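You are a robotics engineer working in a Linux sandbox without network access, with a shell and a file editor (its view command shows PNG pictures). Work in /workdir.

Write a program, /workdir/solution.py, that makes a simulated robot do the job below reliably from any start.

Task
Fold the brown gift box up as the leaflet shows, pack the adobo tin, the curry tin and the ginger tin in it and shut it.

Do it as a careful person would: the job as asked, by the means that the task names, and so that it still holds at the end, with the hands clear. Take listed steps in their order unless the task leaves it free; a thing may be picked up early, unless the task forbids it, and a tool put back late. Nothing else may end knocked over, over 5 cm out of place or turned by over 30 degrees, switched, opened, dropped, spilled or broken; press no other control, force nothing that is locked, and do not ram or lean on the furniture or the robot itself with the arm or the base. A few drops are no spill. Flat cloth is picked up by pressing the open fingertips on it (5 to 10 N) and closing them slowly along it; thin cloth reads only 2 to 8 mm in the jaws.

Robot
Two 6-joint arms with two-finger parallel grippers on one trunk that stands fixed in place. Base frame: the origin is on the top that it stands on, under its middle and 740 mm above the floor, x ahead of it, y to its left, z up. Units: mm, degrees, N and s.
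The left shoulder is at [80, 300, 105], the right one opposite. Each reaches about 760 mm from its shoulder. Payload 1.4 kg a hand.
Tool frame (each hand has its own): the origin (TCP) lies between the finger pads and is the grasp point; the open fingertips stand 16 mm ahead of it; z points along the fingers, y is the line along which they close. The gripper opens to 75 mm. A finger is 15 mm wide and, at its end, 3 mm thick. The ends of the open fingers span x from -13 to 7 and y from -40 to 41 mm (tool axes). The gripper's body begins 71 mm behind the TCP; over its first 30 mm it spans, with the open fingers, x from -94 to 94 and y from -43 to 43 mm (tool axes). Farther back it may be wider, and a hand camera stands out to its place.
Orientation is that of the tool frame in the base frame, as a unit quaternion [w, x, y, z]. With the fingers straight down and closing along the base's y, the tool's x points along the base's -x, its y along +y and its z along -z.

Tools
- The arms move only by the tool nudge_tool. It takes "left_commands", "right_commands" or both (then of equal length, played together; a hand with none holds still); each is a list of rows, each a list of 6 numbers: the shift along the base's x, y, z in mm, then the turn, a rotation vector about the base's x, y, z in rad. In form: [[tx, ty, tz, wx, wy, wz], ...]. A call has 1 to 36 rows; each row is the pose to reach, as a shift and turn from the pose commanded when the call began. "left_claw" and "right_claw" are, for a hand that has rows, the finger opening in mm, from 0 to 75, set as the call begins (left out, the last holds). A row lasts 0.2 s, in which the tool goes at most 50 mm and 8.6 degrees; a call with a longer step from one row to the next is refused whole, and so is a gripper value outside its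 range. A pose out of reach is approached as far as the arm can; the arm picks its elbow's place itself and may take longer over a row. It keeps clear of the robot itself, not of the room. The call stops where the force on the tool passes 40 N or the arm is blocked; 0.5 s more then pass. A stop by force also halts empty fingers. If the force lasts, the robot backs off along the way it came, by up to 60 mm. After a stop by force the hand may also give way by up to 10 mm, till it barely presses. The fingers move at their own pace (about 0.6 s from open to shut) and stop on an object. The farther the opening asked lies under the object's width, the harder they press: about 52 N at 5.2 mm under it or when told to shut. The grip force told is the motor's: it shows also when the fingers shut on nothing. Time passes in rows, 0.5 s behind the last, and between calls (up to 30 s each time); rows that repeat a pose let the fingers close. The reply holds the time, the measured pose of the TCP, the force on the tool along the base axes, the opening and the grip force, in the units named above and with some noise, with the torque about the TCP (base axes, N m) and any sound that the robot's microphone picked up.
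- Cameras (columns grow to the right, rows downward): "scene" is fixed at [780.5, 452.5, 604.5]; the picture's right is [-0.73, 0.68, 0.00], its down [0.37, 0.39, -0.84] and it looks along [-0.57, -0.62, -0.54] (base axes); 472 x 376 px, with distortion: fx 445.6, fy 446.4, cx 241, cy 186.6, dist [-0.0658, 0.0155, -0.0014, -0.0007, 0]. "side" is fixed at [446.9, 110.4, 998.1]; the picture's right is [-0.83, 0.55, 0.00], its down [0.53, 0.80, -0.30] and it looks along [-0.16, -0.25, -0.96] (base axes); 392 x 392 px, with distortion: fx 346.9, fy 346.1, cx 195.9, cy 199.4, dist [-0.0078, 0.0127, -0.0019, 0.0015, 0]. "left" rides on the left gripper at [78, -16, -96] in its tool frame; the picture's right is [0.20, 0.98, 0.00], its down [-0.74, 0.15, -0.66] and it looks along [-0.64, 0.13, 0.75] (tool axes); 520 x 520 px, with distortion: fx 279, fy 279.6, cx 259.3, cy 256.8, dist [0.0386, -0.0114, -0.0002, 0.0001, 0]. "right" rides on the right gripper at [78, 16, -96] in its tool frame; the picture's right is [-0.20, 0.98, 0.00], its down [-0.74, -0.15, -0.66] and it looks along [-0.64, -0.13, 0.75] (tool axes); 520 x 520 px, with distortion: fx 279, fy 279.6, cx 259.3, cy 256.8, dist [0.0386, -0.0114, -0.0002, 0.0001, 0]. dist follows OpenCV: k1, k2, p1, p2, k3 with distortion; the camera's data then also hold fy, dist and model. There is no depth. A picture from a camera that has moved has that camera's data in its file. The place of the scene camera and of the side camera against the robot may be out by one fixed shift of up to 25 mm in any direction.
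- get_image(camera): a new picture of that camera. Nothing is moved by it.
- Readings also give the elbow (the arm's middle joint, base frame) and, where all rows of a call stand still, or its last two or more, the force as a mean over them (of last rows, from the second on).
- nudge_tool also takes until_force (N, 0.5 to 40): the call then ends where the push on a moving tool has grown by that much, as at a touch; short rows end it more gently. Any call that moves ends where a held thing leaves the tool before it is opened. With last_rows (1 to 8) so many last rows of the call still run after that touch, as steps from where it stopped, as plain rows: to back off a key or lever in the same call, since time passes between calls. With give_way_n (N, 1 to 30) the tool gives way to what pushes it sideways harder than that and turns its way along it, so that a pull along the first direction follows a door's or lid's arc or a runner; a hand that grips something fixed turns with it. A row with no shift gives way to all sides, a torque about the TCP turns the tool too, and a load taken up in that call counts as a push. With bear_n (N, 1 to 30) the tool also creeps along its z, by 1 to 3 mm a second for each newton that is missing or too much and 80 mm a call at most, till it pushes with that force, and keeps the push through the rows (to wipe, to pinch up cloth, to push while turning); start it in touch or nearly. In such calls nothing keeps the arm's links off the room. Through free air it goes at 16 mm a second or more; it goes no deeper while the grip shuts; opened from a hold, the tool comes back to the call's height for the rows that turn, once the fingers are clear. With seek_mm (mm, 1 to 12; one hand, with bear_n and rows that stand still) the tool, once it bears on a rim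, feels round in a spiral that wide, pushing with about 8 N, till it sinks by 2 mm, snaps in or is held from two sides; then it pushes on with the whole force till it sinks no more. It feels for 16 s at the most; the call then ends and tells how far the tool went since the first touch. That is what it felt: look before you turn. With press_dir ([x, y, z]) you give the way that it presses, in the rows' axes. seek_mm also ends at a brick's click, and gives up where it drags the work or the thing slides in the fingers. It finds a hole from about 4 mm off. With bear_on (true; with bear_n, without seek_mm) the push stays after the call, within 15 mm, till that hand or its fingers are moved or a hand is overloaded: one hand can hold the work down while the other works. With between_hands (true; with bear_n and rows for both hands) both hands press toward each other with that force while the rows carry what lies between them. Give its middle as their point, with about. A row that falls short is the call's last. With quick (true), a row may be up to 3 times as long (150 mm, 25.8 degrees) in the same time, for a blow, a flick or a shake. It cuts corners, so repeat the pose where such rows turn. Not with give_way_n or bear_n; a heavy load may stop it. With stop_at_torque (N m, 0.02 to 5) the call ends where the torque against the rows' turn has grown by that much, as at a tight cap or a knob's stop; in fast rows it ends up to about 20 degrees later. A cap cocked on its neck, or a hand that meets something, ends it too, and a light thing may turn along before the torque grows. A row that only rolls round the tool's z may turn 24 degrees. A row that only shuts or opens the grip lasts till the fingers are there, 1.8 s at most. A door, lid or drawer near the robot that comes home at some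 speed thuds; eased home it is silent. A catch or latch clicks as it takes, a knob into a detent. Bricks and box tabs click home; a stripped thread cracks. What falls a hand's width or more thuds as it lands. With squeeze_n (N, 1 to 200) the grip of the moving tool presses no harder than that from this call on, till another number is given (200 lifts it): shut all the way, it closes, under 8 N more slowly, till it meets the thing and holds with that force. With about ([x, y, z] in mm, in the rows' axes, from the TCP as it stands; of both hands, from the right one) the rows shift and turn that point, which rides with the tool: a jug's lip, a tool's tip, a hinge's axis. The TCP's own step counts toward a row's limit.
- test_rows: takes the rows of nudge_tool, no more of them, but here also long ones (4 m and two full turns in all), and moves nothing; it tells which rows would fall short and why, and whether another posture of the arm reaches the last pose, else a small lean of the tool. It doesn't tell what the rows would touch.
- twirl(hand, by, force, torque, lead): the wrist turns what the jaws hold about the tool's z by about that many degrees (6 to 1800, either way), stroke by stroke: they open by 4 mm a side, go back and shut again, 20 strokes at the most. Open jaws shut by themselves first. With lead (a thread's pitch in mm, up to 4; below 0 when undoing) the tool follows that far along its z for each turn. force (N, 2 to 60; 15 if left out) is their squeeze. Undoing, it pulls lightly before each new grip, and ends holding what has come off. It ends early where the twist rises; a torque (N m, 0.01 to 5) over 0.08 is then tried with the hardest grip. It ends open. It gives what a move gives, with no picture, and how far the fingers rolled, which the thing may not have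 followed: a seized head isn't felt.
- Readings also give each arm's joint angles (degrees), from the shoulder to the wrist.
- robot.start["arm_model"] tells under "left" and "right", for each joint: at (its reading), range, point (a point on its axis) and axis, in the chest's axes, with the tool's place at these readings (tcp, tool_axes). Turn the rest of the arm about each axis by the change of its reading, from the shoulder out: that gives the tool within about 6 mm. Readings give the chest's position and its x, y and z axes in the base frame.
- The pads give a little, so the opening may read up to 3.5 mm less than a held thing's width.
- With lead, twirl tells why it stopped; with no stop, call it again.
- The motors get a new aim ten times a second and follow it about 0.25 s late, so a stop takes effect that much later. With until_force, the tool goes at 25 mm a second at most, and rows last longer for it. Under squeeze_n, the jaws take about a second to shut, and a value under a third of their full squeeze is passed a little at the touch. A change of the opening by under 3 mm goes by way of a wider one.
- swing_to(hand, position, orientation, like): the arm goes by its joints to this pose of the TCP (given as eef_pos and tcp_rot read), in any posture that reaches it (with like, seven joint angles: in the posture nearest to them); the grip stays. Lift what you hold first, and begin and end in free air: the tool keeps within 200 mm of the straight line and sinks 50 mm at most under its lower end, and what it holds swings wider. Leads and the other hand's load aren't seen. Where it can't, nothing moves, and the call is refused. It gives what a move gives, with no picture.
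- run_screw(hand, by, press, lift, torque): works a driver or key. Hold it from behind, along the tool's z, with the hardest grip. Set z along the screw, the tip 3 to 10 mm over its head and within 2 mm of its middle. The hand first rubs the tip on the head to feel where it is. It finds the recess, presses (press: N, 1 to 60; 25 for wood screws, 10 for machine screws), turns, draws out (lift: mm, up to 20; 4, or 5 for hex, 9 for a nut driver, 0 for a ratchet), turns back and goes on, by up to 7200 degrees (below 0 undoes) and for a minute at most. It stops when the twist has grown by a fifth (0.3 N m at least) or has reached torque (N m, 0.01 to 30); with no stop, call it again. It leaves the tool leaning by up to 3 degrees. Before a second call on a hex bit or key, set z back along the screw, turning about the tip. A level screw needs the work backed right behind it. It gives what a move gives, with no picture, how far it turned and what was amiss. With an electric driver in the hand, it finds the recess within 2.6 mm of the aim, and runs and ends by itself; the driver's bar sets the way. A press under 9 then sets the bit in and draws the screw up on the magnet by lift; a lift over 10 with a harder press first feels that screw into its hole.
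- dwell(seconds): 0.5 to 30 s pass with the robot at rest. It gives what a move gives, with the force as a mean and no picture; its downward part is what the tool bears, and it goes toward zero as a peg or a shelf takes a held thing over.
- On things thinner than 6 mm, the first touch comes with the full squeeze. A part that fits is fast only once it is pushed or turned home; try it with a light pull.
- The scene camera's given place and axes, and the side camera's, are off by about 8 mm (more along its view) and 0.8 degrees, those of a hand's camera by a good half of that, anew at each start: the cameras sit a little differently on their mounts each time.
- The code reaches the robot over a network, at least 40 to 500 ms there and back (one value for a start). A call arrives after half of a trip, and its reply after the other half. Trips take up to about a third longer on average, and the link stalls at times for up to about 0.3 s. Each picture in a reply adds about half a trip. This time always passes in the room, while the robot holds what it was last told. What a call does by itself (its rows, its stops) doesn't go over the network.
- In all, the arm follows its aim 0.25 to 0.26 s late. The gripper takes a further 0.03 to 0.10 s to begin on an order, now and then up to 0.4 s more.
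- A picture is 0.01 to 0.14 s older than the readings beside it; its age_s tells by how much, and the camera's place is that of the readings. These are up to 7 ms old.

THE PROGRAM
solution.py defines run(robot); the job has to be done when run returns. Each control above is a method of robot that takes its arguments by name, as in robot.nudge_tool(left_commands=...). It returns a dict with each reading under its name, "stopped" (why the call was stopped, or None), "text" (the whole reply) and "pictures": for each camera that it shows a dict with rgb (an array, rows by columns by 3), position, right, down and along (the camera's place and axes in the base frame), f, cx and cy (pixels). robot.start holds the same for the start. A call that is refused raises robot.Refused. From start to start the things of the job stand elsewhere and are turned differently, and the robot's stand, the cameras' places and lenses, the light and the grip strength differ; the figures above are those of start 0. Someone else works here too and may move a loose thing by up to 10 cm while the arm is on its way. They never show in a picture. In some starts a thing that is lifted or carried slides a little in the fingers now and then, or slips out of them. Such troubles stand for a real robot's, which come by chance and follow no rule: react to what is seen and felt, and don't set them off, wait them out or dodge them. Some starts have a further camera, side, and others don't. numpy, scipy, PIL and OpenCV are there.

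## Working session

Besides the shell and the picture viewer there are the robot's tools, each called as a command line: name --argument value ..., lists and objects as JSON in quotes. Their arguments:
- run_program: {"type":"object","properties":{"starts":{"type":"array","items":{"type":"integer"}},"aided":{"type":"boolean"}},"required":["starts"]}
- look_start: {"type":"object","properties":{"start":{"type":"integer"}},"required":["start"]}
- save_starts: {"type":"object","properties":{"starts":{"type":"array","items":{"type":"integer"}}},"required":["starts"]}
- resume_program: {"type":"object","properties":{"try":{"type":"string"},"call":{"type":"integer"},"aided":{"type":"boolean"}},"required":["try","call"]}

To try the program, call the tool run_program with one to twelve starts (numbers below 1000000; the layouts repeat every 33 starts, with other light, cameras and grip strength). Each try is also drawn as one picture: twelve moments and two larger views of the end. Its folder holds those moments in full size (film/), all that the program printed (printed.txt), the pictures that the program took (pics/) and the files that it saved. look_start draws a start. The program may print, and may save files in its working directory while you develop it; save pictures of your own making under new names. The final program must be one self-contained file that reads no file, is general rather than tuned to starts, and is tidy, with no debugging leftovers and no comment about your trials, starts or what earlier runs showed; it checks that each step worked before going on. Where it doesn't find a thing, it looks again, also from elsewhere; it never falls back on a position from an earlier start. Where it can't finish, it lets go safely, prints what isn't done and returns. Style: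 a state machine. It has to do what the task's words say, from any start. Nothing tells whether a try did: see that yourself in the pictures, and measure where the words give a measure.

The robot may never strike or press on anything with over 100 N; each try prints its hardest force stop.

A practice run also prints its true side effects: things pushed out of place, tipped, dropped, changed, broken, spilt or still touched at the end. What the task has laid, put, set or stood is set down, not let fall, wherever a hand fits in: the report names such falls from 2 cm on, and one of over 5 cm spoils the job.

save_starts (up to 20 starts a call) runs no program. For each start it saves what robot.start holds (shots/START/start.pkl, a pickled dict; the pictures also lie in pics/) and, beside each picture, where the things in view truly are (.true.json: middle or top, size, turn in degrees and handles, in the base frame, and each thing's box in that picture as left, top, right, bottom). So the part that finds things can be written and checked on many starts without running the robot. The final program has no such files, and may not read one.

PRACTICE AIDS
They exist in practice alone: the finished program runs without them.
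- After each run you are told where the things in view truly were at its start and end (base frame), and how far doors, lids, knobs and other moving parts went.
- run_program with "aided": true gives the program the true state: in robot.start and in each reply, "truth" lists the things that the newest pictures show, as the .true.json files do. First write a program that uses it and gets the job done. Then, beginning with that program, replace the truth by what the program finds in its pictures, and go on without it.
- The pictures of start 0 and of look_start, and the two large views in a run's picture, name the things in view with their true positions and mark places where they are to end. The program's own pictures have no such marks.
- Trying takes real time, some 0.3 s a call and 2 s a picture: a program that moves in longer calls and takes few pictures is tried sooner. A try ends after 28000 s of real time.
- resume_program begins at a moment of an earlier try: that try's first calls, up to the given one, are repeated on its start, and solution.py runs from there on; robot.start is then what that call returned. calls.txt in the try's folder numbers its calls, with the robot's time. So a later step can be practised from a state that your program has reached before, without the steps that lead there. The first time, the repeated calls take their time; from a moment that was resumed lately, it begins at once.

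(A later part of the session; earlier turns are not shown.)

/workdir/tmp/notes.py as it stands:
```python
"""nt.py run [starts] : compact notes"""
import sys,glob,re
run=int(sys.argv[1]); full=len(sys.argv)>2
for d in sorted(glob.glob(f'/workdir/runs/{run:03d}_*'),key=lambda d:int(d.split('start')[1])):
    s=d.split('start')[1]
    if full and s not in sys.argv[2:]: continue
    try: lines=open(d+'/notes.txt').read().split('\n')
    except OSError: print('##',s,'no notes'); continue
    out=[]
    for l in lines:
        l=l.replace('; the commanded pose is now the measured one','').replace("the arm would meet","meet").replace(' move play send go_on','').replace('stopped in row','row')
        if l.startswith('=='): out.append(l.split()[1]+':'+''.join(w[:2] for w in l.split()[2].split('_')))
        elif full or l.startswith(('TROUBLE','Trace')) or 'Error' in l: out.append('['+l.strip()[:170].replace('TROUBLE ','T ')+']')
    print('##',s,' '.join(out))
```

run_program --starts '[2,1,7,16,31,29,0,24]' --aided true

```text
start 2: the program ran to its end; ended at 1039 s after 488 calls; force stops 0; side effects: adobo tin on the floor; curry tin on the floor; ginger tin on the floor; picture: runs/094_start2/film.png
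truly, at the start (base frame, mm): brown gift box middle [234.0, -229.0, 2.0], turned 122.0 degrees; adobo tin middle [109.0, 135.0, 17.0], turned -89.0 degrees; brown gift box inside top [231.0, -231.0, 3.0], turned 122.0 degrees; curry tin middle [196.0, 150.0, 17.0], turned -80.0 degrees; ginger tin middle [283.0, 165.0, 17.0], turned -71.0 degrees; brown gift box left front ear middle [383.0, -289.0, 2.0], turned to -0.0 degrees (shut 90.0, open 0.0); brown gift box left outer wall middle [306.0, -345.0, 2.0], turned to 0.0 degrees (shut 90.0, open 0.0); brown gift box left wall top middle [325.0, -375.0, 2.0], turned to 0.0 degrees (shut 90.0, open 0.0); brown gift box left inner wall middle [343.0, -405.0, 2.0], turned to 0.0 degrees (shut 90.0, open 0.0); brown gift box front wall middle [316.0, -179.0, 2.0], turned to 0.0 degrees (shut 90.0, open 0.0); brown gift box left back ear middle [221.0, -388.0, 2.0], turned to 0.0 degrees (shut 90.0, open 0.0); white tin board middle [196.0, 150.0, 4.0], turned -80.0 degrees; brown gift box back wall middle [152.0, -280.0, 2.0], turned to -0.0 degrees (shut 90.0, open 0.0); brown gift box right front ear middle [248.0, -69.0, 2.0], turned to -0.0 degrees (shut 90.0, open 0.0); brown gift box right outer wall middle [163.0, -113.0, 2.0], turned to 0.0 degrees (shut 90.0, open 0.0); brown gift box left lid wing middle [131.0, -429.0, 2.0], turned to 0.0 degrees (shut 90.0, open 0.0)
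truly, at the end (base frame, mm): brown gift box middle [513.0, -115.0, -647.0], turned -95.0 degrees; adobo tin middle [1353.0, -943.0, -715.0], turned -159.0 degrees; brown gift box inside top [511.0, -115.0, -651.0], turned -95.0 degrees; curry tin middle [752.0, -105.0, -731.0], turned 77.0 degrees; ginger tin middle [964.0, -92.0, -731.0], turned 58.0 degrees; white tin board middle [198.0, 151.0, 4.0], turned -80.0 degrees
truly, parts that move: brown gift box left front ear turns from 90 (shut) to 0 (open) degrees: -0 at the start, -0.6 to 150.9 on the way, 89.5 at the end; brown gift box left outer wall turns from 90 (shut) to 0 (open) degrees: 0 at the start, -1.6 to 90.4 on the way, 89.5 at the end; brown gift box left wall top turns from 90 (shut) to 0 (open) degrees: 0 at the start, 0 to 98.1 on the way, 89 at the end; brown gift box left inner wall turns from 90 (shut) to 0 (open) degrees: 0 at the start, 0 to 108 on the way, 90.4 at the end; brown gift box front wall turns from 90 (shut) to 0 (open) degrees: 0 at the start, -3.8 to 94.1 on the way, 84.5 at the end; brown gift box left back ear turns from 90 (shut) to 0 (open) degrees: 0 at the start, -13.7 to 159.9 on the way, 89.6 at the end; brown gift box back wall turns from 90 (shut) to 0 (open) degrees: -0 at the start, -0.7 to 94.6 on the way, 88.8 at the end; brown gift box right front ear turns from 90 (shut) to 0 (open) degrees: -0 at the start, -0 to 152.1 on the way, 89.5 at the end
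fetch_tin: an arm fell short of its aim
fetch_tin: an arm fell short of its aim
tuck: the left hand has not got the flap
tuck: the place [462. 184.  50.] is out of reach
tuck: the place [ 693. -135.  134.] is out of reach
['484:tuck'] setbacks 5 cpu 149

start 1: the program ran to its end; ended at 1164 s after 580 calls; force stops 0; side effects: gift box on the floor; picture: runs/094_start1/film.png
truly, at the start (base frame, mm): brown gift box middle [246.0, -264.0, 2.0], turned 110.0 degrees; adobo tin middle [297.0, 170.0, 17.0], turned 121.0 degrees; brown gift box inside top [242.0, -265.0, 3.0], turned 110.0 degrees; curry tin middle [229.0, 114.0, 17.0], turned 130.0 degrees; ginger tin middle [161.0, 58.0, 17.0], turned 139.0 degrees; brown gift box left front ear middle [380.0, -352.0, 2.0], turned to -0.0 degrees (shut 90.0, open 0.0); brown gift box front wall middle [336.0, -231.0, 2.0], turned to 0.0 degrees (shut 90.0, open 0.0); brown gift box left outer wall middle [293.0, -392.0, 2.0], turned to 0.0 degrees (shut 90.0, open 0.0); brown gift box left wall top middle [305.0, -425.0, 2.0], turned to 0.0 degrees (shut 90.0, open 0.0); brown gift box left inner wall middle [317.0, -459.0, 2.0], turned to 0.0 degrees (shut 90.0, open 0.0); brown gift box right front ear middle [291.0, -110.0, 2.0], turned to -0.0 degrees (shut 90.0, open 0.0); brown gift box left back ear middle [201.0, -417.0, 2.0], turned to 0.0 degrees (shut 90.0, open 0.0); white tin board middle [229.0, 114.0, 4.0], turned 130.0 degrees; brown gift box back wall middle [155.0, -297.0, 2.0], turned to -0.0 degrees (shut 90.0, open 0.0); brown gift box right outer wall middle [200.0, -136.0, 2.0], turned to 0.0 degrees (shut 90.0, open 0.0); brown gift box right wall top middle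 [187.0, -102.0, 2.0], turned to 0.0 degrees (shut 90.0, open 0.0)
truly, at the end (base frame, mm): brown gift box middle [545.0, 126.0, -675.0], turned -112.0 degrees; adobo tin middle [601.0, 117.0, -712.0], turned 79.0 degrees; brown gift box inside top [547.0, 125.0, -678.0], turned -112.0 degrees; ginger tin middle [625.0, 165.0, -722.0], turned 82.0 degrees; white tin board middle [256.0, 98.0, 4.0], turned 138.0 degrees
truly, parts that move: brown gift box left front ear turns from 90 (shut) to 0 (open) degrees: -0 at the start, -0 to 154.4 on the way, 89.5 at the end; brown gift box front wall turns from 90 (shut) to 0 (open) degrees: 0 at the start, -3.6 to 93.9 on the way, 84.6 at the end; brown gift box left outer wall turns from 90 (shut) to 0 (open) degrees: 0 at the start, -1.4 to 90.4 on the way, 89.6 at the end; brown gift box left wall top turns from 90 (shut) to 0 (open) degrees: 0 at the start, -0.1 to 98.3 on the way, 90.2 at the end; brown gift box left inner wall turns from 90 (shut) to 0 (open) degrees: 0 at the start, 0 to 110.5 on the way, 89.2 at the end; brown gift box right front ear turns from 90 (shut) to 0 (open) degrees: -0 at the start, -0 to 149.7 on the way, 89.5 at the end; brown gift box left back ear turns from 90 (shut) to 0 (open) degrees: 0 at the start, -28.8 to 156.3 on the way, 89.6 at the end; brown gift box back wall turns from 90 (shut) to 0 (open) degrees: -0 at the start, -0.4 to 148.2 on the way, 91.1 at the end
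roll_side: the left hand has not got the doubled side wall
fold_wings: the crease 'lid' stands at only 40 degrees
fold_wings: the crease 'lid' stands at only 55 degrees
tuck: the left hand has not got the flap
['578:finish'] setbacks 4 cpu 170

start 7: the program ran to its end; ended at 1034 s after 455 calls; force stops 1, the hardest at 40 N; side effects: none; picture: runs/094_start7/film.png
truly, at the start (base frame, mm): brown gift box middle [250.0, -202.0, 2.0], turned 107.0 degrees; adobo tin middle [255.0, 99.0, 17.0], turned 80.0 degrees; brown gift box inside top [246.0, -203.0, 3.0], turned 107.0 degrees; curry tin middle [167.0, 100.0, 17.0], turned 89.0 degrees; ginger tin middle [79.0, 101.0, 17.0], turned 98.0 degrees; brown gift box left front ear middle [380.0, -296.0, 2.0], turned to -0.0 degrees (shut 90.0, open 0.0); brown gift box left outer wall middle [291.0, -332.0, 2.0], turned to 0.0 degrees (shut 90.0, open 0.0); brown gift box left wall top middle [302.0, -366.0, 2.0], turned to 0.0 degrees (shut 90.0, open 0.0); brown gift box front wall middle [342.0, -173.0, 2.0], turned to 0.0 degrees (shut 90.0, open 0.0); brown gift box left inner wall middle [312.0, -400.0, 2.0], turned to 0.0 degrees (shut 90.0, open 0.0); brown gift box left back ear middle [198.0, -353.0, 2.0], turned to 0.0 degrees (shut 90.0, open 0.0); brown gift box back wall middle [158.0, -231.0, 2.0], turned to -0.0 degrees (shut 90.0, open 0.0); brown gift box right front ear middle [302.0, -51.0, 2.0], turned to -0.0 degrees (shut 90.0, open 0.0); brown gift box right outer wall middle [209.0, -72.0, 2.0], turned to 0.0 degrees (shut 90.0, open 0.0); white tin board middle [167.0, 100.0, 4.0], turned 89.0 degrees; brown gift box left lid wing middle [101.0, -371.0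, 2.0], turned to 0.0 degrees (shut 90.0, open 0.0)
truly, at the end (base frame, mm): brown gift box middle [320.0, -129.0, 2.0], turned -103.0 degrees; adobo tin middle [301.0, -175.0, 12.0], turned -4.0 degrees; brown gift box inside top [323.0, -130.0, 3.0], turned -103.0 degrees; curry tin middle [203.0, 86.0, 33.0], turned 128.0 degrees; ginger tin middle [86.0, 87.0, 17.0], turned 99.0 degrees; brown gift box right lid wing middle [378.0, -262.0, 127.0], turned to 0.2 degrees (shut 90.0, open 0.0); brown gift box right wall top middle [297.0, -227.0, 66.0], turned to 91.3 degrees (shut 90.0, open 0.0); brown gift box right outer wall middle [296.0, -230.0, 34.0], turned to 89.5 degrees (shut 90.0, open 0.0); brown gift box right inner wall middle [298.0, -223.0, 34.0], turned to 88.1 degrees (shut 90.0, open 0.0); white tin board middle [174.0, 86.0, 4.0], turned 90.0 degrees; brown gift box left wall top middle [342.0, -31.0, 67.0], turned to 90.0 degrees (shut 90.0, open 0.0); brown gift box left lid wing middle [431.0, -35.0, 127.0], turned to -0.3 degrees (shut 90.0, open 0.0); brown gift box left outer wall middle [343.0, -28.0, 34.0], turned to 89.5 degrees (shut 90.0, open 0.0); brown gift box left inner wall middle [341.0, -35.0, 35.0], turned to 89.3 degrees (shut 90.0, open 0.0); brown gift box lid middle [404.0, -149.0, 126.0], turned to -13.5 degrees (shut 90.0, open 0.0); brown gift box tuck flap middle [431.0, -155.0, 213.0], turned to 0.2 degrees (shut 90.0, open 0.0)
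truly, parts that move: brown gift box left front ear turns from 90 (shut) to 0 (open) degrees: -0 at the start, -0 to 159.1 on the way, 89.5 at the end; brown gift box left outer wall turns from 90 (shut) to 0 (open) degrees: 0 at the start, -1.9 to 90.5 on the way, 89.5 at the end; brown gift box left wall top turns from 90 (shut) to 0 (open) degrees: 0 at the start, 0 to 98.3 on the way, 90 at the end; brown gift box front wall turns from 90 (shut) to 0 (open) degrees: 0 at the start, -3.7 to 94.2 on the way, 84.9 at the end; brown gift box left inner wall turns from 90 (shut) to 0 (open) degrees: 0 at the start, 0 to 111.7 on the way, 89.3 at the end; brown gift box left back ear turns from 90 (shut) to 0 (open) degrees: 0 at the start, -73 to 158.3 on the way, 89.5 at the end; brown gift box back wall turns from 90 (shut) to 0 (open) degrees: -0 at the start, -0.9 to 95 on the way, 86.2 at the end; brown gift box right front ear turns from 90 (shut) to 0 (open) degrees: -0 at the start, -0 to 151.8 on the way, 89.5 at the end
roll_side: stopped in row 7 (left hand): the force on the tool passed its limit at 40 N (the readings are from after the stop); the commanded pose is now the measured one
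fetch_tin: the left hand has not got the curry tin
fetch_tin: the curry tin does not stay in its place
fetch_tin: the left hand has not got the curry tin
fetch_tin: the curry tin is not in sight
['434:fetch_tin'] setbacks 5 cpu 132

start 16: the program ran to its end; ended at 1367 s after 524 calls; force stops 0; side effects: none; picture: runs/094_start16/film.png
truly, at the start (base frame, mm): brown gift box middle [340.0, 205.0, 2.0], turned 67.0 degrees; adobo tin middle [162.0, 615.0, 17.0], turned -121.0 degrees; brown gift box inside top [336.0, 207.0, 3.0], turned 67.0 degrees; curry tin middle [244.0, 583.0, 17.0], turned -112.0 degrees; ginger tin middle [325.0, 550.0, 17.0], turned -103.0 degrees; brown gift box right outer wall middle [392.0, 331.0, 2.0], turned to 0.0 degrees (shut 90.0, open 0.0); brown gift box right wall top middle [406.0, 364.0, 2.0], turned to 0.0 degrees (shut 90.0, open 0.0); brown gift box right front ear middle [477.0, 288.0, 2.0], turned to -0.0 degrees (shut 90.0, open 0.0); brown gift box right inner wall middle [419.0, 397.0, 2.0], turned to 0.0 degrees (shut 90.0, open 0.0); brown gift box right back ear middle [301.0, 361.0, 2.0], turned to 0.0 degrees (shut 90.0, open 0.0); brown gift box front wall middle [429.0, 168.0, 2.0], turned to 0.0 degrees (shut 90.0, open 0.0); brown gift box back wall middle [251.0, 242.0, 2.0], turned to -0.0 degrees (shut 90.0, open 0.0); brown gift box right lid wing middle [207.0, 387.0, 2.0], turned to 0.0 degrees (shut 90.0, open 0.0); brown gift box lid middle [163.0, 279.0, 2.0], turned to -0.0 degrees (shut 90.0, open 0.0); brown gift box left outer wall middle [288.0, 80.0, 2.0], turned to 0.0 degrees (shut 90.0, open 0.0); brown gift box left front ear middle [378.0, 50.0, 2.0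], turned to -0.0 degrees (shut 90.0, open 0.0)
truly, at the end (base frame, mm): white tin board middle [243.0, 584.0, 4.0], turned -112.0 degrees; brown gift box left front ear middle [392.0, 236.0, 35.0], turned to 89.5 degrees (shut 90.0, open 0.0); brown gift box left wall top middle [430.0, 232.0, 66.0], turned to 91.0 degrees (shut 90.0, open 0.0); brown gift box left outer wall middle [430.0, 235.0, 34.0], turned to 89.6 degrees (shut 90.0, open 0.0); brown gift box left inner wall middle [430.0, 228.0, 34.0], turned to 88.3 degrees (shut 90.0, open 0.0); brown gift box left lid wing middle [433.0, 224.0, 40.0], turned to 89.1 degrees (shut 90.0, open 0.0); brown gift box front wall middle [352.0, 140.0, 34.0], turned to 84.7 degrees (shut 90.0, open 0.0); brown gift box tuck flap middle [359.0, 139.0, 33.0], turned to 85.1 degrees (shut 90.0, open 0.0); brown gift box lid middle [422.0, 132.0, 64.0], turned to 94.0 degrees (shut 90.0, open 0.0); brown gift box right wall top middle [408.0, 33.0, 66.0], turned to 91.3 degrees (shut 90.0, open 0.0); brown gift box right front ear middle [370.0, 37.0, 35.0], turned to 89.5 degrees (shut 90.0, open 0.0); brown gift box right outer wall middle [407.0, 29.0, 34.0], turned to 89.6 degrees (shut 90.0, open 0.0); brown gift box right inner wall middle [408.0, 36.0, 34.0], turned to 88.1 degrees (shut 90.0, open 0.0); brown gift box back wall middle [483.0, 125.0, 34.0], turned to 88.1 degrees (shut 90.0, open 0.0)
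truly, parts that move: brown gift box right outer wall turns from 90 (shut) to 0 (open) degrees: 0 at the start, -1.7 to 90.4 on the way, 89.6 at the end; brown gift box right wall top turns from 90 (shut) to 0 (open) degrees: 0 at the start, 0 to 98.5 on the way, 91.3 at the end; brown gift box right front ear turns from 90 (shut) to 0 (open) degrees: -0 at the start, -0 to 152.2 on the way, 89.5 at the end; brown gift box right inner wall turns from 90 (shut) to 0 (open) degrees: 0 at the start, -0.1 to 109.3 on the way, 88.1 at the end; brown gift box right back ear turns from 90 (shut) to 0 (open) degrees: 0 at the start, -30.2 to 158.3 on the way, 89.6 at the end; brown gift box front wall turns from 90 (shut) to 0 (open) degrees: 0 at the start, -3.8 to 94.1 on the way, 84.7 at the end; brown gift box back wall turns from 90 (shut) to 0 (open) degrees: -0 at the start, -1 to 148.5 on the way, 88.1 at the end; brown gift box right lid wing turns from 90 (shut) to 0 (open) degrees: 0 at the start, 0 to 95.6 on the way, 89.1 at the end
roll_side: the right hand has not got the doubled side wall
roll_side: the side wall's tabs have not clicked
['522:finish'] setbacks 2 cpu 128

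start 31: the program ran to its end; ended at 1190 s after 456 calls; force stops 0; side effects: gift box left roll is still touched; picture: runs/094_start31/film.png
truly, at the start (base frame, mm): brown gift box middle [242.0, 239.0, 2.0], turned 79.0 degrees; adobo tin middle [69.0, 613.0, 17.0], turned -92.0 degrees; brown gift box inside top [238.0, 239.0, 3.0], turned 79.0 degrees; curry tin middle [156.0, 624.0, 17.0], turned -83.0 degrees; ginger tin middle [244.0, 635.0, 17.0], turned -74.0 degrees; brown gift box right front ear middle [360.0, 347.0, 2.0], turned to -0.0 degrees (shut 90.0, open 0.0); brown gift box front wall middle [337.0, 220.0, 2.0], turned to 0.0 degrees (shut 90.0, open 0.0); brown gift box right outer wall middle [268.0, 372.0, 2.0], turned to 0.0 degrees (shut 90.0, open 0.0); brown gift box right wall top middle [275.0, 407.0, 2.0], turned to 0.0 degrees (shut 90.0, open 0.0); brown gift box right inner wall middle [281.0, 442.0, 2.0], turned to 0.0 degrees (shut 90.0, open 0.0); brown gift box left front ear middle [311.0, 94.0, 2.0], turned to -0.0 degrees (shut 90.0, open 0.0); brown gift box right back ear middle [173.0, 383.0, 2.0], turned to 0.0 degrees (shut 90.0, open 0.0); brown gift box back wall middle [147.0, 257.0, 2.0], turned to -0.0 degrees (shut 90.0, open 0.0); brown gift box left outer wall middle [217.0, 105.0, 2.0], turned to 0.0 degrees (shut 90.0, open 0.0); brown gift box left wall top middle [210.0, 70.0, 2.0], turned to 0.0 degrees (shut 90.0, open 0.0); brown gift box left back ear middle [124.0, 130.0, 2.0], turned to 0.0 degrees (shut 90.0, open 0.0)
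truly, at the end (base frame, mm): brown gift box middle [389.0, 126.0, 2.0], turned -58.0 degrees; adobo tin middle [414.0, 74.0, 12.0], turned 117.0 degrees; brown gift box inside top [392.0, 128.0, 3.0], turned -58.0 degrees; curry tin middle [381.0, 124.0, 12.0], turned 126.0 degrees; ginger tin middle [355.0, 173.0, 12.0], turned 164.0 degrees; brown gift box left wall top middle [336.0, 211.0, 66.0], turned to 91.8 degrees (shut 90.0, open 0.0); brown gift box left lid wing middle [339.0, 204.0, 79.0], turned to 88.3 degrees (shut 90.0, open 0.0); brown gift box left outer wall middle [335.0, 214.0, 34.0], turned to 89.6 degrees (shut 90.0, open 0.0); brown gift box left inner wall middle [338.0, 208.0, 34.0], turned to 87.6 degrees (shut 90.0, open 0.0); brown gift box left front ear middle [304.0, 191.0, 35.0], turned to 89.6 degrees (shut 90.0, open 0.0); brown gift box lid middle [399.0, 133.0, 99.0], turned to 59.5 degrees (shut 90.0, open 0.0); brown gift box back wall middle [444.0, 160.0, 34.0], turned to 88.8 degrees (shut 90.0, open 0.0); brown gift box tuck flap middle [333.0, 92.0, 147.0], turned to 1.5 degrees (shut 90.0, open 0.0); brown gift box front wall middle [332.0, 91.0, 34.0], turned to 84.9 degrees (shut 90.0, open 0.0); brown gift box right lid wing middle [436.0, 46.0, 79.0], turned to 88.3 degrees (shut 90.0, open 0.0); brown gift box right wall top middle [442.0, 41.0, 66.0], turned to 91.8 degrees (shut 90.0, open 0.0)
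truly, parts that move: brown gift box right front ear turns from 90 (shut) to 0 (open) degrees: -0 at the start, -0 to 154.4 on the way, 89.5 at the end; brown gift box front wall turns from 90 (shut) to 0 (open) degrees: 0 at the start, -4.2 to 93.4 on the way, 84.9 at the end; brown gift box right outer wall turns from 90 (shut) to 0 (open) degrees: 0 at the start, -0.8 to 90.4 on the way, 89.6 at the end; brown gift box right wall top turns from 90 (shut) to 0 (open) degrees: 0 at the start, -0.1 to 99 on the way, 91.8 at the end; brown gift box right inner wall turns from 90 (shut) to 0 (open) degrees: 0 at the start, -0.1 to 111.8 on the way, 87.6 at the end; brown gift box left front ear turns from 90 (shut) to 0 (open) degrees: -0 at the start, -0 to 153.8 on the way, 89.6 at the end; brown gift box right back ear turns from 90 (shut) to 0 (open) degrees: 0 at the start, -57 to 159.7 on the way, 89.5 at the end; brown gift box back wall turns from 90 (shut) to 0 (open) degrees: -0 at the start, -1.2 to 96.2 on the way, 88.8 at the end
fold_wings: the crease 'lid' stands at only 46 degrees
fold_wings: there is no free way for the left arm
fold_wings: the box does not stay in its place
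tuck: the place [410. -28. 158.] is out of reach
tuck: the place [411. -36. 158.] is out of reach
['449:tuck'] setbacks 5 cpu 158

start 29: the program ran to its end; ended at 1179 s after 525 calls; force stops 1, the hardest at 40 N; side effects: none; picture: runs/094_start29/film.png
truly, at the start (base frame, mm): brown gift box middle [244.0, 182.0, 2.0], turned 64.0 degrees; adobo tin middle [124.0, 584.0, 17.0], turned -61.0 degrees; brown gift box inside top [240.0, 184.0, 3.0], turned 64.0 degrees; curry tin middle [193.0, 639.0, 17.0], turned -52.0 degrees; ginger tin middle [263.0, 693.0, 17.0], turned -43.0 degrees; brown gift box right front ear middle [385.0, 256.0, 2.0], turned to -0.0 degrees (shut 90.0, open 0.0); brown gift box right wall top middle [318.0, 337.0, 2.0], turned to 0.0 degrees (shut 90.0, open 0.0); brown gift box right outer wall middle [303.0, 304.0, 2.0], turned to 0.0 degrees (shut 90.0, open 0.0); brown gift box right inner wall middle [334.0, 369.0, 2.0], turned to 0.0 degrees (shut 90.0, open 0.0); brown gift box front wall middle [331.0, 140.0, 2.0], turned to 0.0 degrees (shut 90.0, open 0.0); brown gift box right back ear middle [214.0, 339.0, 2.0], turned to 0.0 degrees (shut 90.0, open 0.0); brown gift box back wall middle [157.0, 224.0, 2.0], turned to -0.0 degrees (shut 90.0, open 0.0); brown gift box right lid wing middle [121.0, 370.0, 2.0], turned to 0.0 degrees (shut 90.0, open 0.0); brown gift box left front ear middle [274.0, 25.0, 2.0], turned to -0.0 degrees (shut 90.0, open 0.0); brown gift box left outer wall middle [185.0, 59.0, 2.0], turned to 0.0 degrees (shut 90.0, open 0.0); brown gift box lid middle [71.0, 265.0, 2.0], turned to 0.0 degrees (shut 90.0, open 0.0)
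truly, at the end (base frame, mm): brown gift box middle [658.0, 36.0, -647.0], turned -94.0 degrees; brown gift box inside top [657.0, 36.0, -651.0], turned -94.0 degrees; white tin board middle [193.0, 639.0, 4.0], turned -52.0 degrees
truly, parts that move: brown gift box right front ear turns from 90 (shut) to 0 (open) degrees: -0 at the start, -0 to 160.9 on the way, 89.6 at the end; brown gift box right wall top turns from 90 (shut) to 0 (open) degrees: 0 at the start, 0 to 97.2 on the way, 82.6 at the end; brown gift box right outer wall turns from 90 (shut) to 0 (open) degrees: 0 at the start, -0.5 to 90.5 on the way, 89.6 at the end; brown gift box right inner wall turns from 90 (shut) to 0 (open) degrees: 0 at the start, 0 to 110 on the way, 96.7 at the end; brown gift box front wall turns from 90 (shut) to 0 (open) degrees: 0 at the start, -4.5 to 93.2 on the way, 84.2 at the end; brown gift box right back ear turns from 90 (shut) to 0 (open) degrees: 0 at the start, -73.5 to 160.4 on the way, 89.6 at the end; brown gift box back wall turns from 90 (shut) to 0 (open) degrees: -0 at the start, -0.9 to 115.3 on the way, 91.2 at the end; brown gift box right lid wing turns from 90 (shut) to 0 (open) degrees: 0 at the start, -2.3 to 100.6 on the way, 88.4 at the end
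roll_side: stopped in row 7 (right hand): the force on the tool passed its limit at 40 N (the readings are from after the stop); the commanded pose is now the measured one
tuck: the right hand has not got the flap
tuck: the right hand has not got the flap
press_lid: the box does not stay in its place
['523:finish'] setbacks 4 cpu 168

start 0: the program ran to its end; ended at 746 s after 337 calls; force stops 1, the hardest at 40 N; side effects: gift box front is still touched; gift box right front ear is still touched; picture: runs/094_start0/film.png
truly, at the start (base frame, mm): brown gift box middle [286.0, -243.0, 2.0], turned 59.0 degrees; adobo tin middle [342.0, 112.0, 17.0], turned 40.0 degrees; brown gift box inside top [282.0, -241.0, 3.0], turned 59.0 degrees; curry tin middle [276.0, 170.0, 17.0], turned 49.0 degrees; ginger tin middle [209.0, 227.0, 17.0], turned 58.0 degrees; brown gift box front wall middle [368.0, -292.0, 2.0], turned to 0.0 degrees (shut 90.0, open 0.0); brown gift box right front ear middle [433.0, -181.0, 2.0], turned to -0.0 degrees (shut 90.0, open 0.0); brown gift box left front ear middle [301.0, -402.0, 2.0], turned to -0.0 degrees (shut 90.0, open 0.0); white tin board middle [276.0, 170.0, 4.0], turned 49.0 degrees; brown gift box right outer wall middle [355.0, -126.0, 2.0], turned to 0.0 degrees (shut 90.0, open 0.0); brown gift box left outer wall middle [216.0, -359.0, 2.0], turned to 0.0 degrees (shut 90.0, open 0.0); brown gift box right wall top middle [374.0, -95.0, 2.0], turned to 0.0 degrees (shut 90.0, open 0.0); brown gift box back wall middle [203.0, -193.0, 2.0], turned to -0.0 degrees (shut 90.0, open 0.0); brown gift box left wall top middle [197.0, -390.0, 2.0], turned to 0.0 degrees (shut 90.0,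 open 0.0); brown gift box right inner wall middle [392.0, -65.0, 2.0], turned to 0.0 degrees (shut 90.0, open 0.0); brown gift box right back ear middle [270.0, -83.0, 2.0], turned to 0.0 degrees (shut 90.0, open 0.0)
truly, at the end (base frame, mm): brown gift box middle [298.0, -253.0, 19.0], turned -78.0 degrees; adobo tin middle [306.0, 98.0, 17.0], turned 31.0 degrees; brown gift box inside top [302.0, -252.0, 20.0], turned -78.0 degrees; curry tin middle [252.0, 170.0, 17.0], turned 43.0 degrees; ginger tin middle [194.0, 233.0, 17.0], turned 49.0 degrees; brown gift box front wall middle [236.0, -270.0, 51.0], turned to 88.8 degrees (shut 90.0, open 0.0); brown gift box right front ear middle [264.0, -395.0, 35.0], turned to 3.8 degrees (shut 90.0, open 0.0); brown gift box left inner wall middle [255.0, -52.0, 45.0], turned to 0.1 degrees (shut 90.0, open 0.0); brown gift box right outer wall middle [326.0, -385.0, 4.0], turned to 2.3 degrees (shut 90.0, open 0.0); brown gift box left wall top middle [263.0, -86.0, 40.0], turned to 0.3 degrees (shut 90.0, open 0.0); brown gift box right wall top middle [334.0, -420.0, 2.0], turned to 4.1 degrees (shut 90.0, open 0.0); brown gift box back wall middle [361.0, -244.0, 51.0], turned to 91.4 degrees (shut 90.0, open 0.0); brown gift box left outer wall middle [270.0, -121.0, 36.0], turned to 0.6 degrees (shut 90.0, open 0.0); white tin board middle [250.0, 165.0, 4.0], turned 39.0 degrees; brown gift box right back ear middle [404.0, -358.0, 36.0], turned to -40.8 degrees (shut 90.0, open 0.0); brown gift box right inner wall middle [341.0, -455.0, 2.0], turned to 0.4 degrees (shut 90.0, open 0.0)
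truly, parts that move: brown gift box front wall turns from 90 (shut) to 0 (open) degrees: 0 at the start, -3.1 to 96.9 on the way, 88.8 at the end; brown gift box right front ear turns from 90 (shut) to 0 (open) degrees: -0 at the start, -0 to 89.4 on the way, 3.8 at the end; brown gift box left front ear turns from 90 (shut) to 0 (open) degrees: -0 at the start, -0 to 160.2 on the way, 95.9 at the end; brown gift box right outer wall turns from 90 (shut) to 0 (open) degrees: 0 at the start, -4.8 to 2.3 on the way, 2.3 at the end; brown gift box left outer wall turns from 90 (shut) to 0 (open) degrees: 0 at the start, -0.2 to 2.4 on the way, 0.6 at the end; brown gift box right wall top turns from 90 (shut) to 0 (open) degrees: 0 at the start, 0 to 4.1 on the way, 4.1 at the end; brown gift box back wall turns from 90 (shut) to 0 (open) degrees: -0 at the start, -0.2 to 162.1 on the way, 91.4 at the end; brown gift box left wall top turns from 90 (shut) to 0 (open) degrees: 0 at the start, -0.1 to 0.5 on the way, 0.3 at the end
crease_back: an arm fell short of its aim
turn_round: the place [ 234. -296.  112.] is out of reach
raise_back: an arm fell short of its aim
fold_ears: the crease 'left front ear' stands at only 0 degrees
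roll_side: stopped in row 5 (left hand): the force on the tool passed its limit at 40 N (the readings are from after the stop); the commanded pose is now the measured one
['311:roll_side'] setbacks 5 cpu 132

start 24: the program ran to its end; ended at 1284 s after 579 calls; force stops 1, the hardest at 40 N; side effects: gift box right roll is still touched; picture: runs/094_start24/film.png
truly, at the start (base frame, mm): brown gift box middle [325.0, 6.0, 2.0], turned 112.0 degrees; adobo tin middle [277.0, 308.0, 17.0], turned 20.0 degrees; brown gift box inside top [321.0, 4.0, 3.0], turned 112.0 degrees; curry tin middle [234.0, 385.0, 17.0], turned 29.0 degrees; ginger tin middle [192.0, 462.0, 17.0], turned 38.0 degrees; brown gift box left inner wall middle [401.0, -187.0, 2.0], turned to 0.0 degrees (shut 90.0, open 0.0); brown gift box left wall top middle [388.0, -154.0, 2.0], turned to 0.0 degrees (shut 90.0, open 0.0); brown gift box left outer wall middle [375.0, -121.0, 2.0], turned to 0.0 degrees (shut 90.0, open 0.0); brown gift box left back ear middle [284.0, -149.0, 2.0], turned to 0.0 degrees (shut 90.0, open 0.0); brown gift box left front ear middle [461.0, -79.0, 2.0], turned to -0.0 degrees (shut 90.0, open 0.0); white tin board middle [234.0, 385.0, 4.0], turned 29.0 degrees; brown gift box left lid wing middle [189.0, -173.0, 2.0], turned to 0.0 degrees (shut 90.0, open 0.0); brown gift box back wall middle [235.0, -30.0, 2.0], turned to -0.0 degrees (shut 90.0, open 0.0); brown gift box front wall middle [414.0, 41.0, 2.0], turned to 0.0 degrees (shut 90.0, open 0.0); brown gift box lid middle [147.0, -65.0, 2.0], turned to -0.0 degrees (shut 90.0, open 0.0); brown gift box tuck flap middle [62.0, -99.0, 2.0], turned to -0.0 degrees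 (shut 90.0, open 0.0)
truly, at the end (base frame, mm): brown gift box middle [432.0, -109.0, 2.0], turned -103.0 degrees; adobo tin middle [410.0, -171.0, 12.0], turned -38.0 degrees; brown gift box inside top [436.0, -110.0, 3.0], turned -103.0 degrees; curry tin middle [419.0, -116.0, 12.0], turned -121.0 degrees; ginger tin middle [436.0, -60.0, 12.0], turned -117.0 degrees; brown gift box right wall top middle [410.0, -206.0, 67.0], turned to 90.8 degrees (shut 90.0, open 0.0); brown gift box right lid wing middle [410.0, -199.0, 70.0], turned to 88.5 degrees (shut 90.0, open 0.0); brown gift box right back ear middle [445.0, -214.0, 34.0], turned to 89.6 degrees (shut 90.0, open 0.0); brown gift box right outer wall middle [409.0, -210.0, 34.0], turned to 89.6 degrees (shut 90.0, open 0.0); brown gift box right inner wall middle [411.0, -203.0, 34.0], turned to 88.6 degrees (shut 90.0, open 0.0); brown gift box right front ear middle [373.0, -198.0, 35.0], turned to 89.5 degrees (shut 90.0, open 0.0); brown gift box lid middle [441.0, -111.0, 91.0], turned to 68.5 degrees (shut 90.0, open 0.0); brown gift box left wall top middle [455.0, -11.0, 67.0], turned to 91.0 degrees (shut 90.0, open 0.0); brown gift box left lid wing middle [451.0, -18.0, 70.0], turned to 88.5 degrees (shut 90.0, open 0.0); brown gift box left front ear middle [417.0, -3.0, 35.0], turned to 89.5 degrees (shut 90.0, open 0.0); brown gift box back wall middle [496.0, -123.0, 34.0], turned to 88.0 degrees (shut 90.0, open 0.0)
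truly, parts that move: brown gift box left inner wall turns from 90 (shut) to 0 (open) degrees: 0 at the start, 0 to 110.2 on the way, 88.4 at the end; brown gift box left wall top turns from 90 (shut) to 0 (open) degrees: 0 at the start, 0 to 98.9 on the way, 91 at the end; brown gift box left outer wall turns from 90 (shut) to 0 (open) degrees: 0 at the start, -3.9 to 90.4 on the way, 89.5 at the end; brown gift box left back ear turns from 90 (shut) to 0 (open) degrees: 0 at the start, -25.2 to 158.6 on the way, 89.5 at the end; brown gift box left front ear turns from 90 (shut) to 0 (open) degrees: -0 at the start, -0 to 150 on the way, 89.5 at the end; brown gift box left lid wing turns from 90 (shut) to 0 (open) degrees: 0 at the start, -1.2 to 97.8 on the way, 88.5 at the end; brown gift box back wall turns from 90 (shut) to 0 (open) degrees: -0 at the start, -1.2 to 146.6 on the way, 88 at the end; brown gift box front wall turns from 90 (shut) to 0 (open) degrees: 0 at the start, -4.5 to 95.9 on the way, 84.7 at the end
bend_front: stopped in row 6 (right hand): the force on the tool passed its limit at 40 N (the readings are from after the stop); the commanded pose is now the measured one
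roll_side: the left hand has not got the doubled side wall
roll_side: the left hand has not got the doubled side wall
roll_side: the left hand has not got the doubled side wall
tuck: row 3 steps farther than a row can; nothing moved
['568:tuck'] setbacks 5 cpu 151
```

```bash
cd /workdir; export OMP_NUM_THREADS=1
cat tmp/dryall.txt | grep -v "ok  {}"; python3 tmp/notes.py 94 2 7 0 | cut -c1-3300
```

```text
0 ok regr7 {}
3 ok tuck11 {}
7 ok tuck9 {}
11 ok tuck9 {}
13 ok tuck9 {}
15 fold_ears the place [ 121. -332.  103.] is out of reach ['present_side', 'hold_front', 'take', 'do'] regr7 bend1 lid_-74 {'lift_ear': 6, 'raise_back': 3}
17 ok tuck4 {'fold_ears': 3}
22 ok regr9 tuck3 {}
25 ok tuck11 {}
27 ok regr-9 bend6 lid_-7 {'lift_ear': 3, 'fold_ears': 9}
30 ok regr5 tuck5 {}
## 0 0:su 33:drtoed [station [ 351. -137.   59.] room 9] [45 L 345,-151,60 e-7,-1,-1] [station [ 353. -138.   60.] room 10] [57 L 361,-132,62 e-7,-1,-0] [station [ 355. -140.   62.] room 10] 57:liea [station [ 284. -245.  106.] room 15] [74 L 294,-258,104 e-8,-1,-1 rfe=48/49] 74:befr [station [ 295. -235.  108.] room 25] [90 L 279,-258,108 e-8,-0,-1 fr=30/31] 90:turo [station [ 359. -212.  291.] room 25] [107 L 355,-210,291 e-8,-2,-1 fr=90/91] 107:raba [121 L 354,-219,289 e-8,-1,-1 fr=53/54 ba=93/93] 121:crba [!! 122 7: meet the other arm; short by 15.0 mm and 6.0 degrees)] [T an arm fell short of its aim @ crease_back perform] 122:re [unseen lfe] [unseen lfe] [unseen lfe] [140 L 277,-219,322 e-8,21,-11 ba=75/72] 140:turo [T the place [ 234. -296.  112.] is out of reach @ turn_round hold_front take do approach travel reach] 145:re [159 L 276,-238,332 e-9,2,-1 li=-7/-4] 159:febo [station [ 329. -169.  333.] room 25] [177 L 341,-152,333 e-6,0,-1 ba=71/66] 177:turo [station [ 353. -209.  289.] room 25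] [193 L 357,-222,277 e-8,1,-2 t1 fr=91/97] 193:raba [!! 194 4 at its end (1 is at the shoulder); short by 12.0 mm and 4.0 degrees)] [!! 200 6: meet the other arm; short by 22.0 mm and 4.0 degrees)] [T an arm fell short of its aim @ raise_back perform] 200:re [214 L 386,-212,271 e-9,-1,-1 fr=56/56 ba=64/67 li=-1/-4] 214:turo [station [ 351. -205.  289.] room 25] [229 L 359,-203,290 e-8,-0,-1 fr=88/89] 229:raba [unseen b] [unseen b] [unseen b] [246 L 359,-203,290 e-8,-0,-2 fr=56/56 ba=98/134 li=13/-51] 246:crba [STOP 247 row 20 (left hand): the arm was blocked] [unseen b lbe] [unseen b] [unseen b] [264 L 352,-220,294 e-7,2,-2 fr=48/48 ba=91/94 li=7/-25 fl=2/-10 lbe=-49/-44 rbe=-35 rw=-7] 264:foea [station [ 277. -276.  275.] room 25] [279 L 280,-275,276 e-9,2,-1 fr=86/89 rfe=44/4 rbe=-36/-44] [296 L 281,-275,275 e-10,2,-1 ba=79/83 lfe=0/96 lbe=97/94] [T the crease 'left front ear' stands at only 0 degrees @ fold_ears confirm] 296:re [unseen b l f lfe rfe rw] [unseen l f rw] [unseen l f rw] [311 L 300,-276,282 e-10,1,-1 fr=56/56 li=-4/-24 lfe=100/96 lw=-18/1 rfe=18/18 rw=-38/1] 311:rosi [station [ 285. -248.  280.] room 25] [unseen lbe] [328 L 289,-251,280 e-10,1,-1 fr=90/89 rfe=18/4 rbe=-41/-41] [STOP 337 row 5 (left hand): the force on the tool passed its limit at 40 N (the readings are from after the stop); the commanded] [T row 5 (left hand): the force on the tool passed its limit at 40 N (the readings are from after the stop); the commanded pose is now the mea @ roll_side raise_side] []
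## 2 0:su 32:drtoed [station [ 320. -177.  121.] room 25] [44 L 336,-170,124 e12,-2,-0] [station [ 316. -164.  124.] room 25] 44:liea [station [ 330. -164.   77.] room 25] [60 L 333,-153,81 e12,-3,-0 lfe=47/48] 60:befr [station [ 336. -252.   91.] room 25] [76 L 322,-239,90 e11,-1,-0 fr=31/31] 76:turo [station [ 350. -195.  -71.] room 25] [92 L 347,-199,289 e12,-2,-0 fr=90/91] 92:raba [106 L 351,-207,288 e12,-0,-0 fr=54/54 ba=90/95] 106:crba [119 L 357,-210,289 e12,-1,-1 lbe=-16/-14 rbe=-15/-14] 119:foea [station [ 305. -255.  -92.] room 25] [134 L 308,-257,268 e11,-2,-1 fr=85/88 ba=86/83] [unseen lfe] [unseen lfe] [155 L 308,-256,269 e12,-1,-0 ba=73/74 lfe=91/90 lbe=95/95] 155:rosi [STOP 172 row 4 (left hand): the held thing left the tool] [!! 188 heard: click, click] [STOP 193 row 13 (left hand): the arm was blocked] [STOP 194 row 3 (left hand): the arm was blocked] [203 L 309,-254,268 e11,-1,-0 ba=86/86 lfe=83/90 lbe=83/90 lo=92/90 lt=93/93 li=94/86] 203:foea [station [ 339. -114. -101.] room 25] [218 L 340,-111,259 e13,-0,-1] [unseen rfe] [237 L 341,-112,260 e12,-1,-0 rfe=96/91 rbe=100/96] 237:rosi [!! 264 heard: click, click] [277 L 345,-117,260 e10,-4,-1 rfe=86/90 rbe=85/90 ro=91/90 rt=90/90 ri=90/90] 277:feti [station [ 328. -128. -109.] room 25] [295 L 331,-126,251 e10,-5,-1] [!! 299 meet the robot's body; short by 11.0 mm and 0.0 degrees)] [!! 300 meet the robot's body; short by 23.0 mm and 1.0 degrees)] [T an arm fell short of its aim @ fetch_tin] 300:re [311 L 332,-124,251 e11,-3,-1] 311:feti [station [ 333. -108. -103.] room 25] 320:stti [adobo tin at [  7. -58.  12.] true [296.0, -166.0, 12.0]] 331:feti [!! 335  meet the robot's body; short by 5.0 mm and 0.0 degrees)] [!! 336 meet the robot's body; short by 17.0 mm and 1.0 degrees)] [T an arm fell short of its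 aim @ fetch_tin] 336:re [347 L 333,-124,251 e11,-2,-1] 347:feti [!! 354  meet the robot's body; short by 4.0 mm and 0.0 degrees)] [!! 355 meet the robot's body; short by 14.0 mm and 0.0 degrees)] [!! 357 meet the robot's body; short by 13.0 mm and 0.0 degrees)] 359:stti [curry tin at [ 4. -3. 12.] true [317.0, -118.0, 12.0]] 370:feti 376:stti [ginger tin at [ 4. 42. 12.] true [334.0, -67.0, 12.0]] 387:fowi [station [ 334. -124. -109.] room 14] [393 L 334,-124,251 e12,-2,-1] [station [ 355. -112.  -89.] room 16] [412 L 358,-110,274 e11,-2,-0 t2 li=46/45 lw=81/95 rw=95/88] [419 L 351,-107,271 e11,-3,-0 lw=84/88] [428 L 365,-100,274 e11,39,-14 li=68/48 rw=89/88] 428:tu [T the left hand has not got the flap @ tuck take check_grip] 444:re [!! 450 heard: thud, thud] [unseen f b l f lw rw] [unseen b l f lw rw] [unseen b l f lw rw] [462 L 553,35,270 e40,150,5 t136 fr=98 li=100 li=99] 462:tu [T the place [462. 184.  50.] is out of reach @ tuck take do approach travel reach] 469:re [unseen f b l f lw rw] [unseen f b l f lw rw] [unseen f b l f lw rw] [484 L 554,-27,270 e41,88,5 t136 fl=6] 484:tu [T the place [ 693. -135.  134.] is out of reach @ tuck do approach travel reach] []
## 7 0:su 32:drtoed [station [ 331. -213.  107.] room 25] [44 L 339,-207,108 e-1,-3,-1] [station [ 328. -215.  108.] room 25] 44:liea [station [ 314. -216.   74.] room 25] [60 L 322,-204,76 e-2,-4,-1 lfe=48/48] 60:befr [station [ 340. -272.   88.] room 25] [76 L 331,-258,85 e-2,-3,-0 fr=30/31] 76:turo [station [ 341. -212.  287.] room 24] [93 L 337,-212,287 e-1,-4,-0 fr=86/88] 93:raba [!! 103 1: meet the other arm; short by 25.0 mm and 1.0 degrees)] [T an arm fell short of its aim @ raise_back release] [unseen f] [unseen f] [unseen f] [111 L 321,-237,286 e6,7,-6 fr=50/54 ba=80/79 li=9/8 lw=0/-5] 111:crba [STOP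 112 row 14 (left hand): the arm was blocked] [125 L 330,-237,284 e-1,-2,-1 ba=95/95 li=-14/-14 lbe=-42/-42 rbe=-42/-42] 125:foea [station [ 307. -258.  267.] room 25] [140 L 309,-260,267 e-2,-3,0 fr=86/89] [157 L 311,-261,266 e-2,-3,-1 ba=83/82 lfe=96/96 lbe=95/94] 157:rosi [STOP 166 row 7 (left hand): the force on the tool passed its limit at 40 N (the readings are from after the stop); the commanded] [T row 7 (left hand): the force on the tool passed its limit at 40 N (the readings are from after the stop); the commanded pose is now the mea @ roll_side raise_side] 166:re [unseen l] [unseen l] [unseen l] [184 L 332,-272,272 e-2,-3,-0 fr=54/54 ba=88/88] 184:rosi [station [ 310. -262.  268.] room 25] [199 L 313,-266,267 e-2,-2,-1 fr=88/89] [!! 227 heard: click, click] [STOP 232 row 13 (left hand): the arm was blocked] [241 L 314,-263,267 e-3,-4,-0 lfe=86/90 lbe=85/90 lo=91/90 lt=90/93 li=90/86] 241:foea [station [ 341. -110.  263.] room 25] [256 L 340,-108,263 e-1,-4,-1] [unseen rfe] [275 L 341,-107,263 e-1,-4,-0 rfe=93/90 rbe=101/98] 275:rosi [!! 298 heard: click, click] [311 L 347,-111,263 e-0,-5,-1 rfe=84/90 rbe=85/90 ro=91/90 rt=93/91 ri=93/88] 311:feti [station [ 318. -133.  256.] room 25] [329 L 318,-132,256 e-2,-4,-1 li=95/89] 335:stti [adobo tin at [  5. -52.  12.] true [301.0, -175.0, 12.0]] 346:feti [T the left hand has not got the curry tin @ fetch_tin check_grip] 351:re [unseen l] [unseen l] [unseen l] [366 L 318,-133,256 e-2,-4,-1] 366:feti [T the curry tin does not stay in its place @ fetch_tin] 392:re [unseen l] [unseen l] [unseen l] [407 L 318,-133,256 e-2,-4,-1] 407:feti [T the left hand has not got the curry tin @ fetch_tin check_grip] 419:re [unseen l] [unseen l] [unseen l] [434 L 318,-133,256 e-2,-4,-1] 434:feti [T the curry tin is not in sight @ fetch_tin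 seek_tin] []
```

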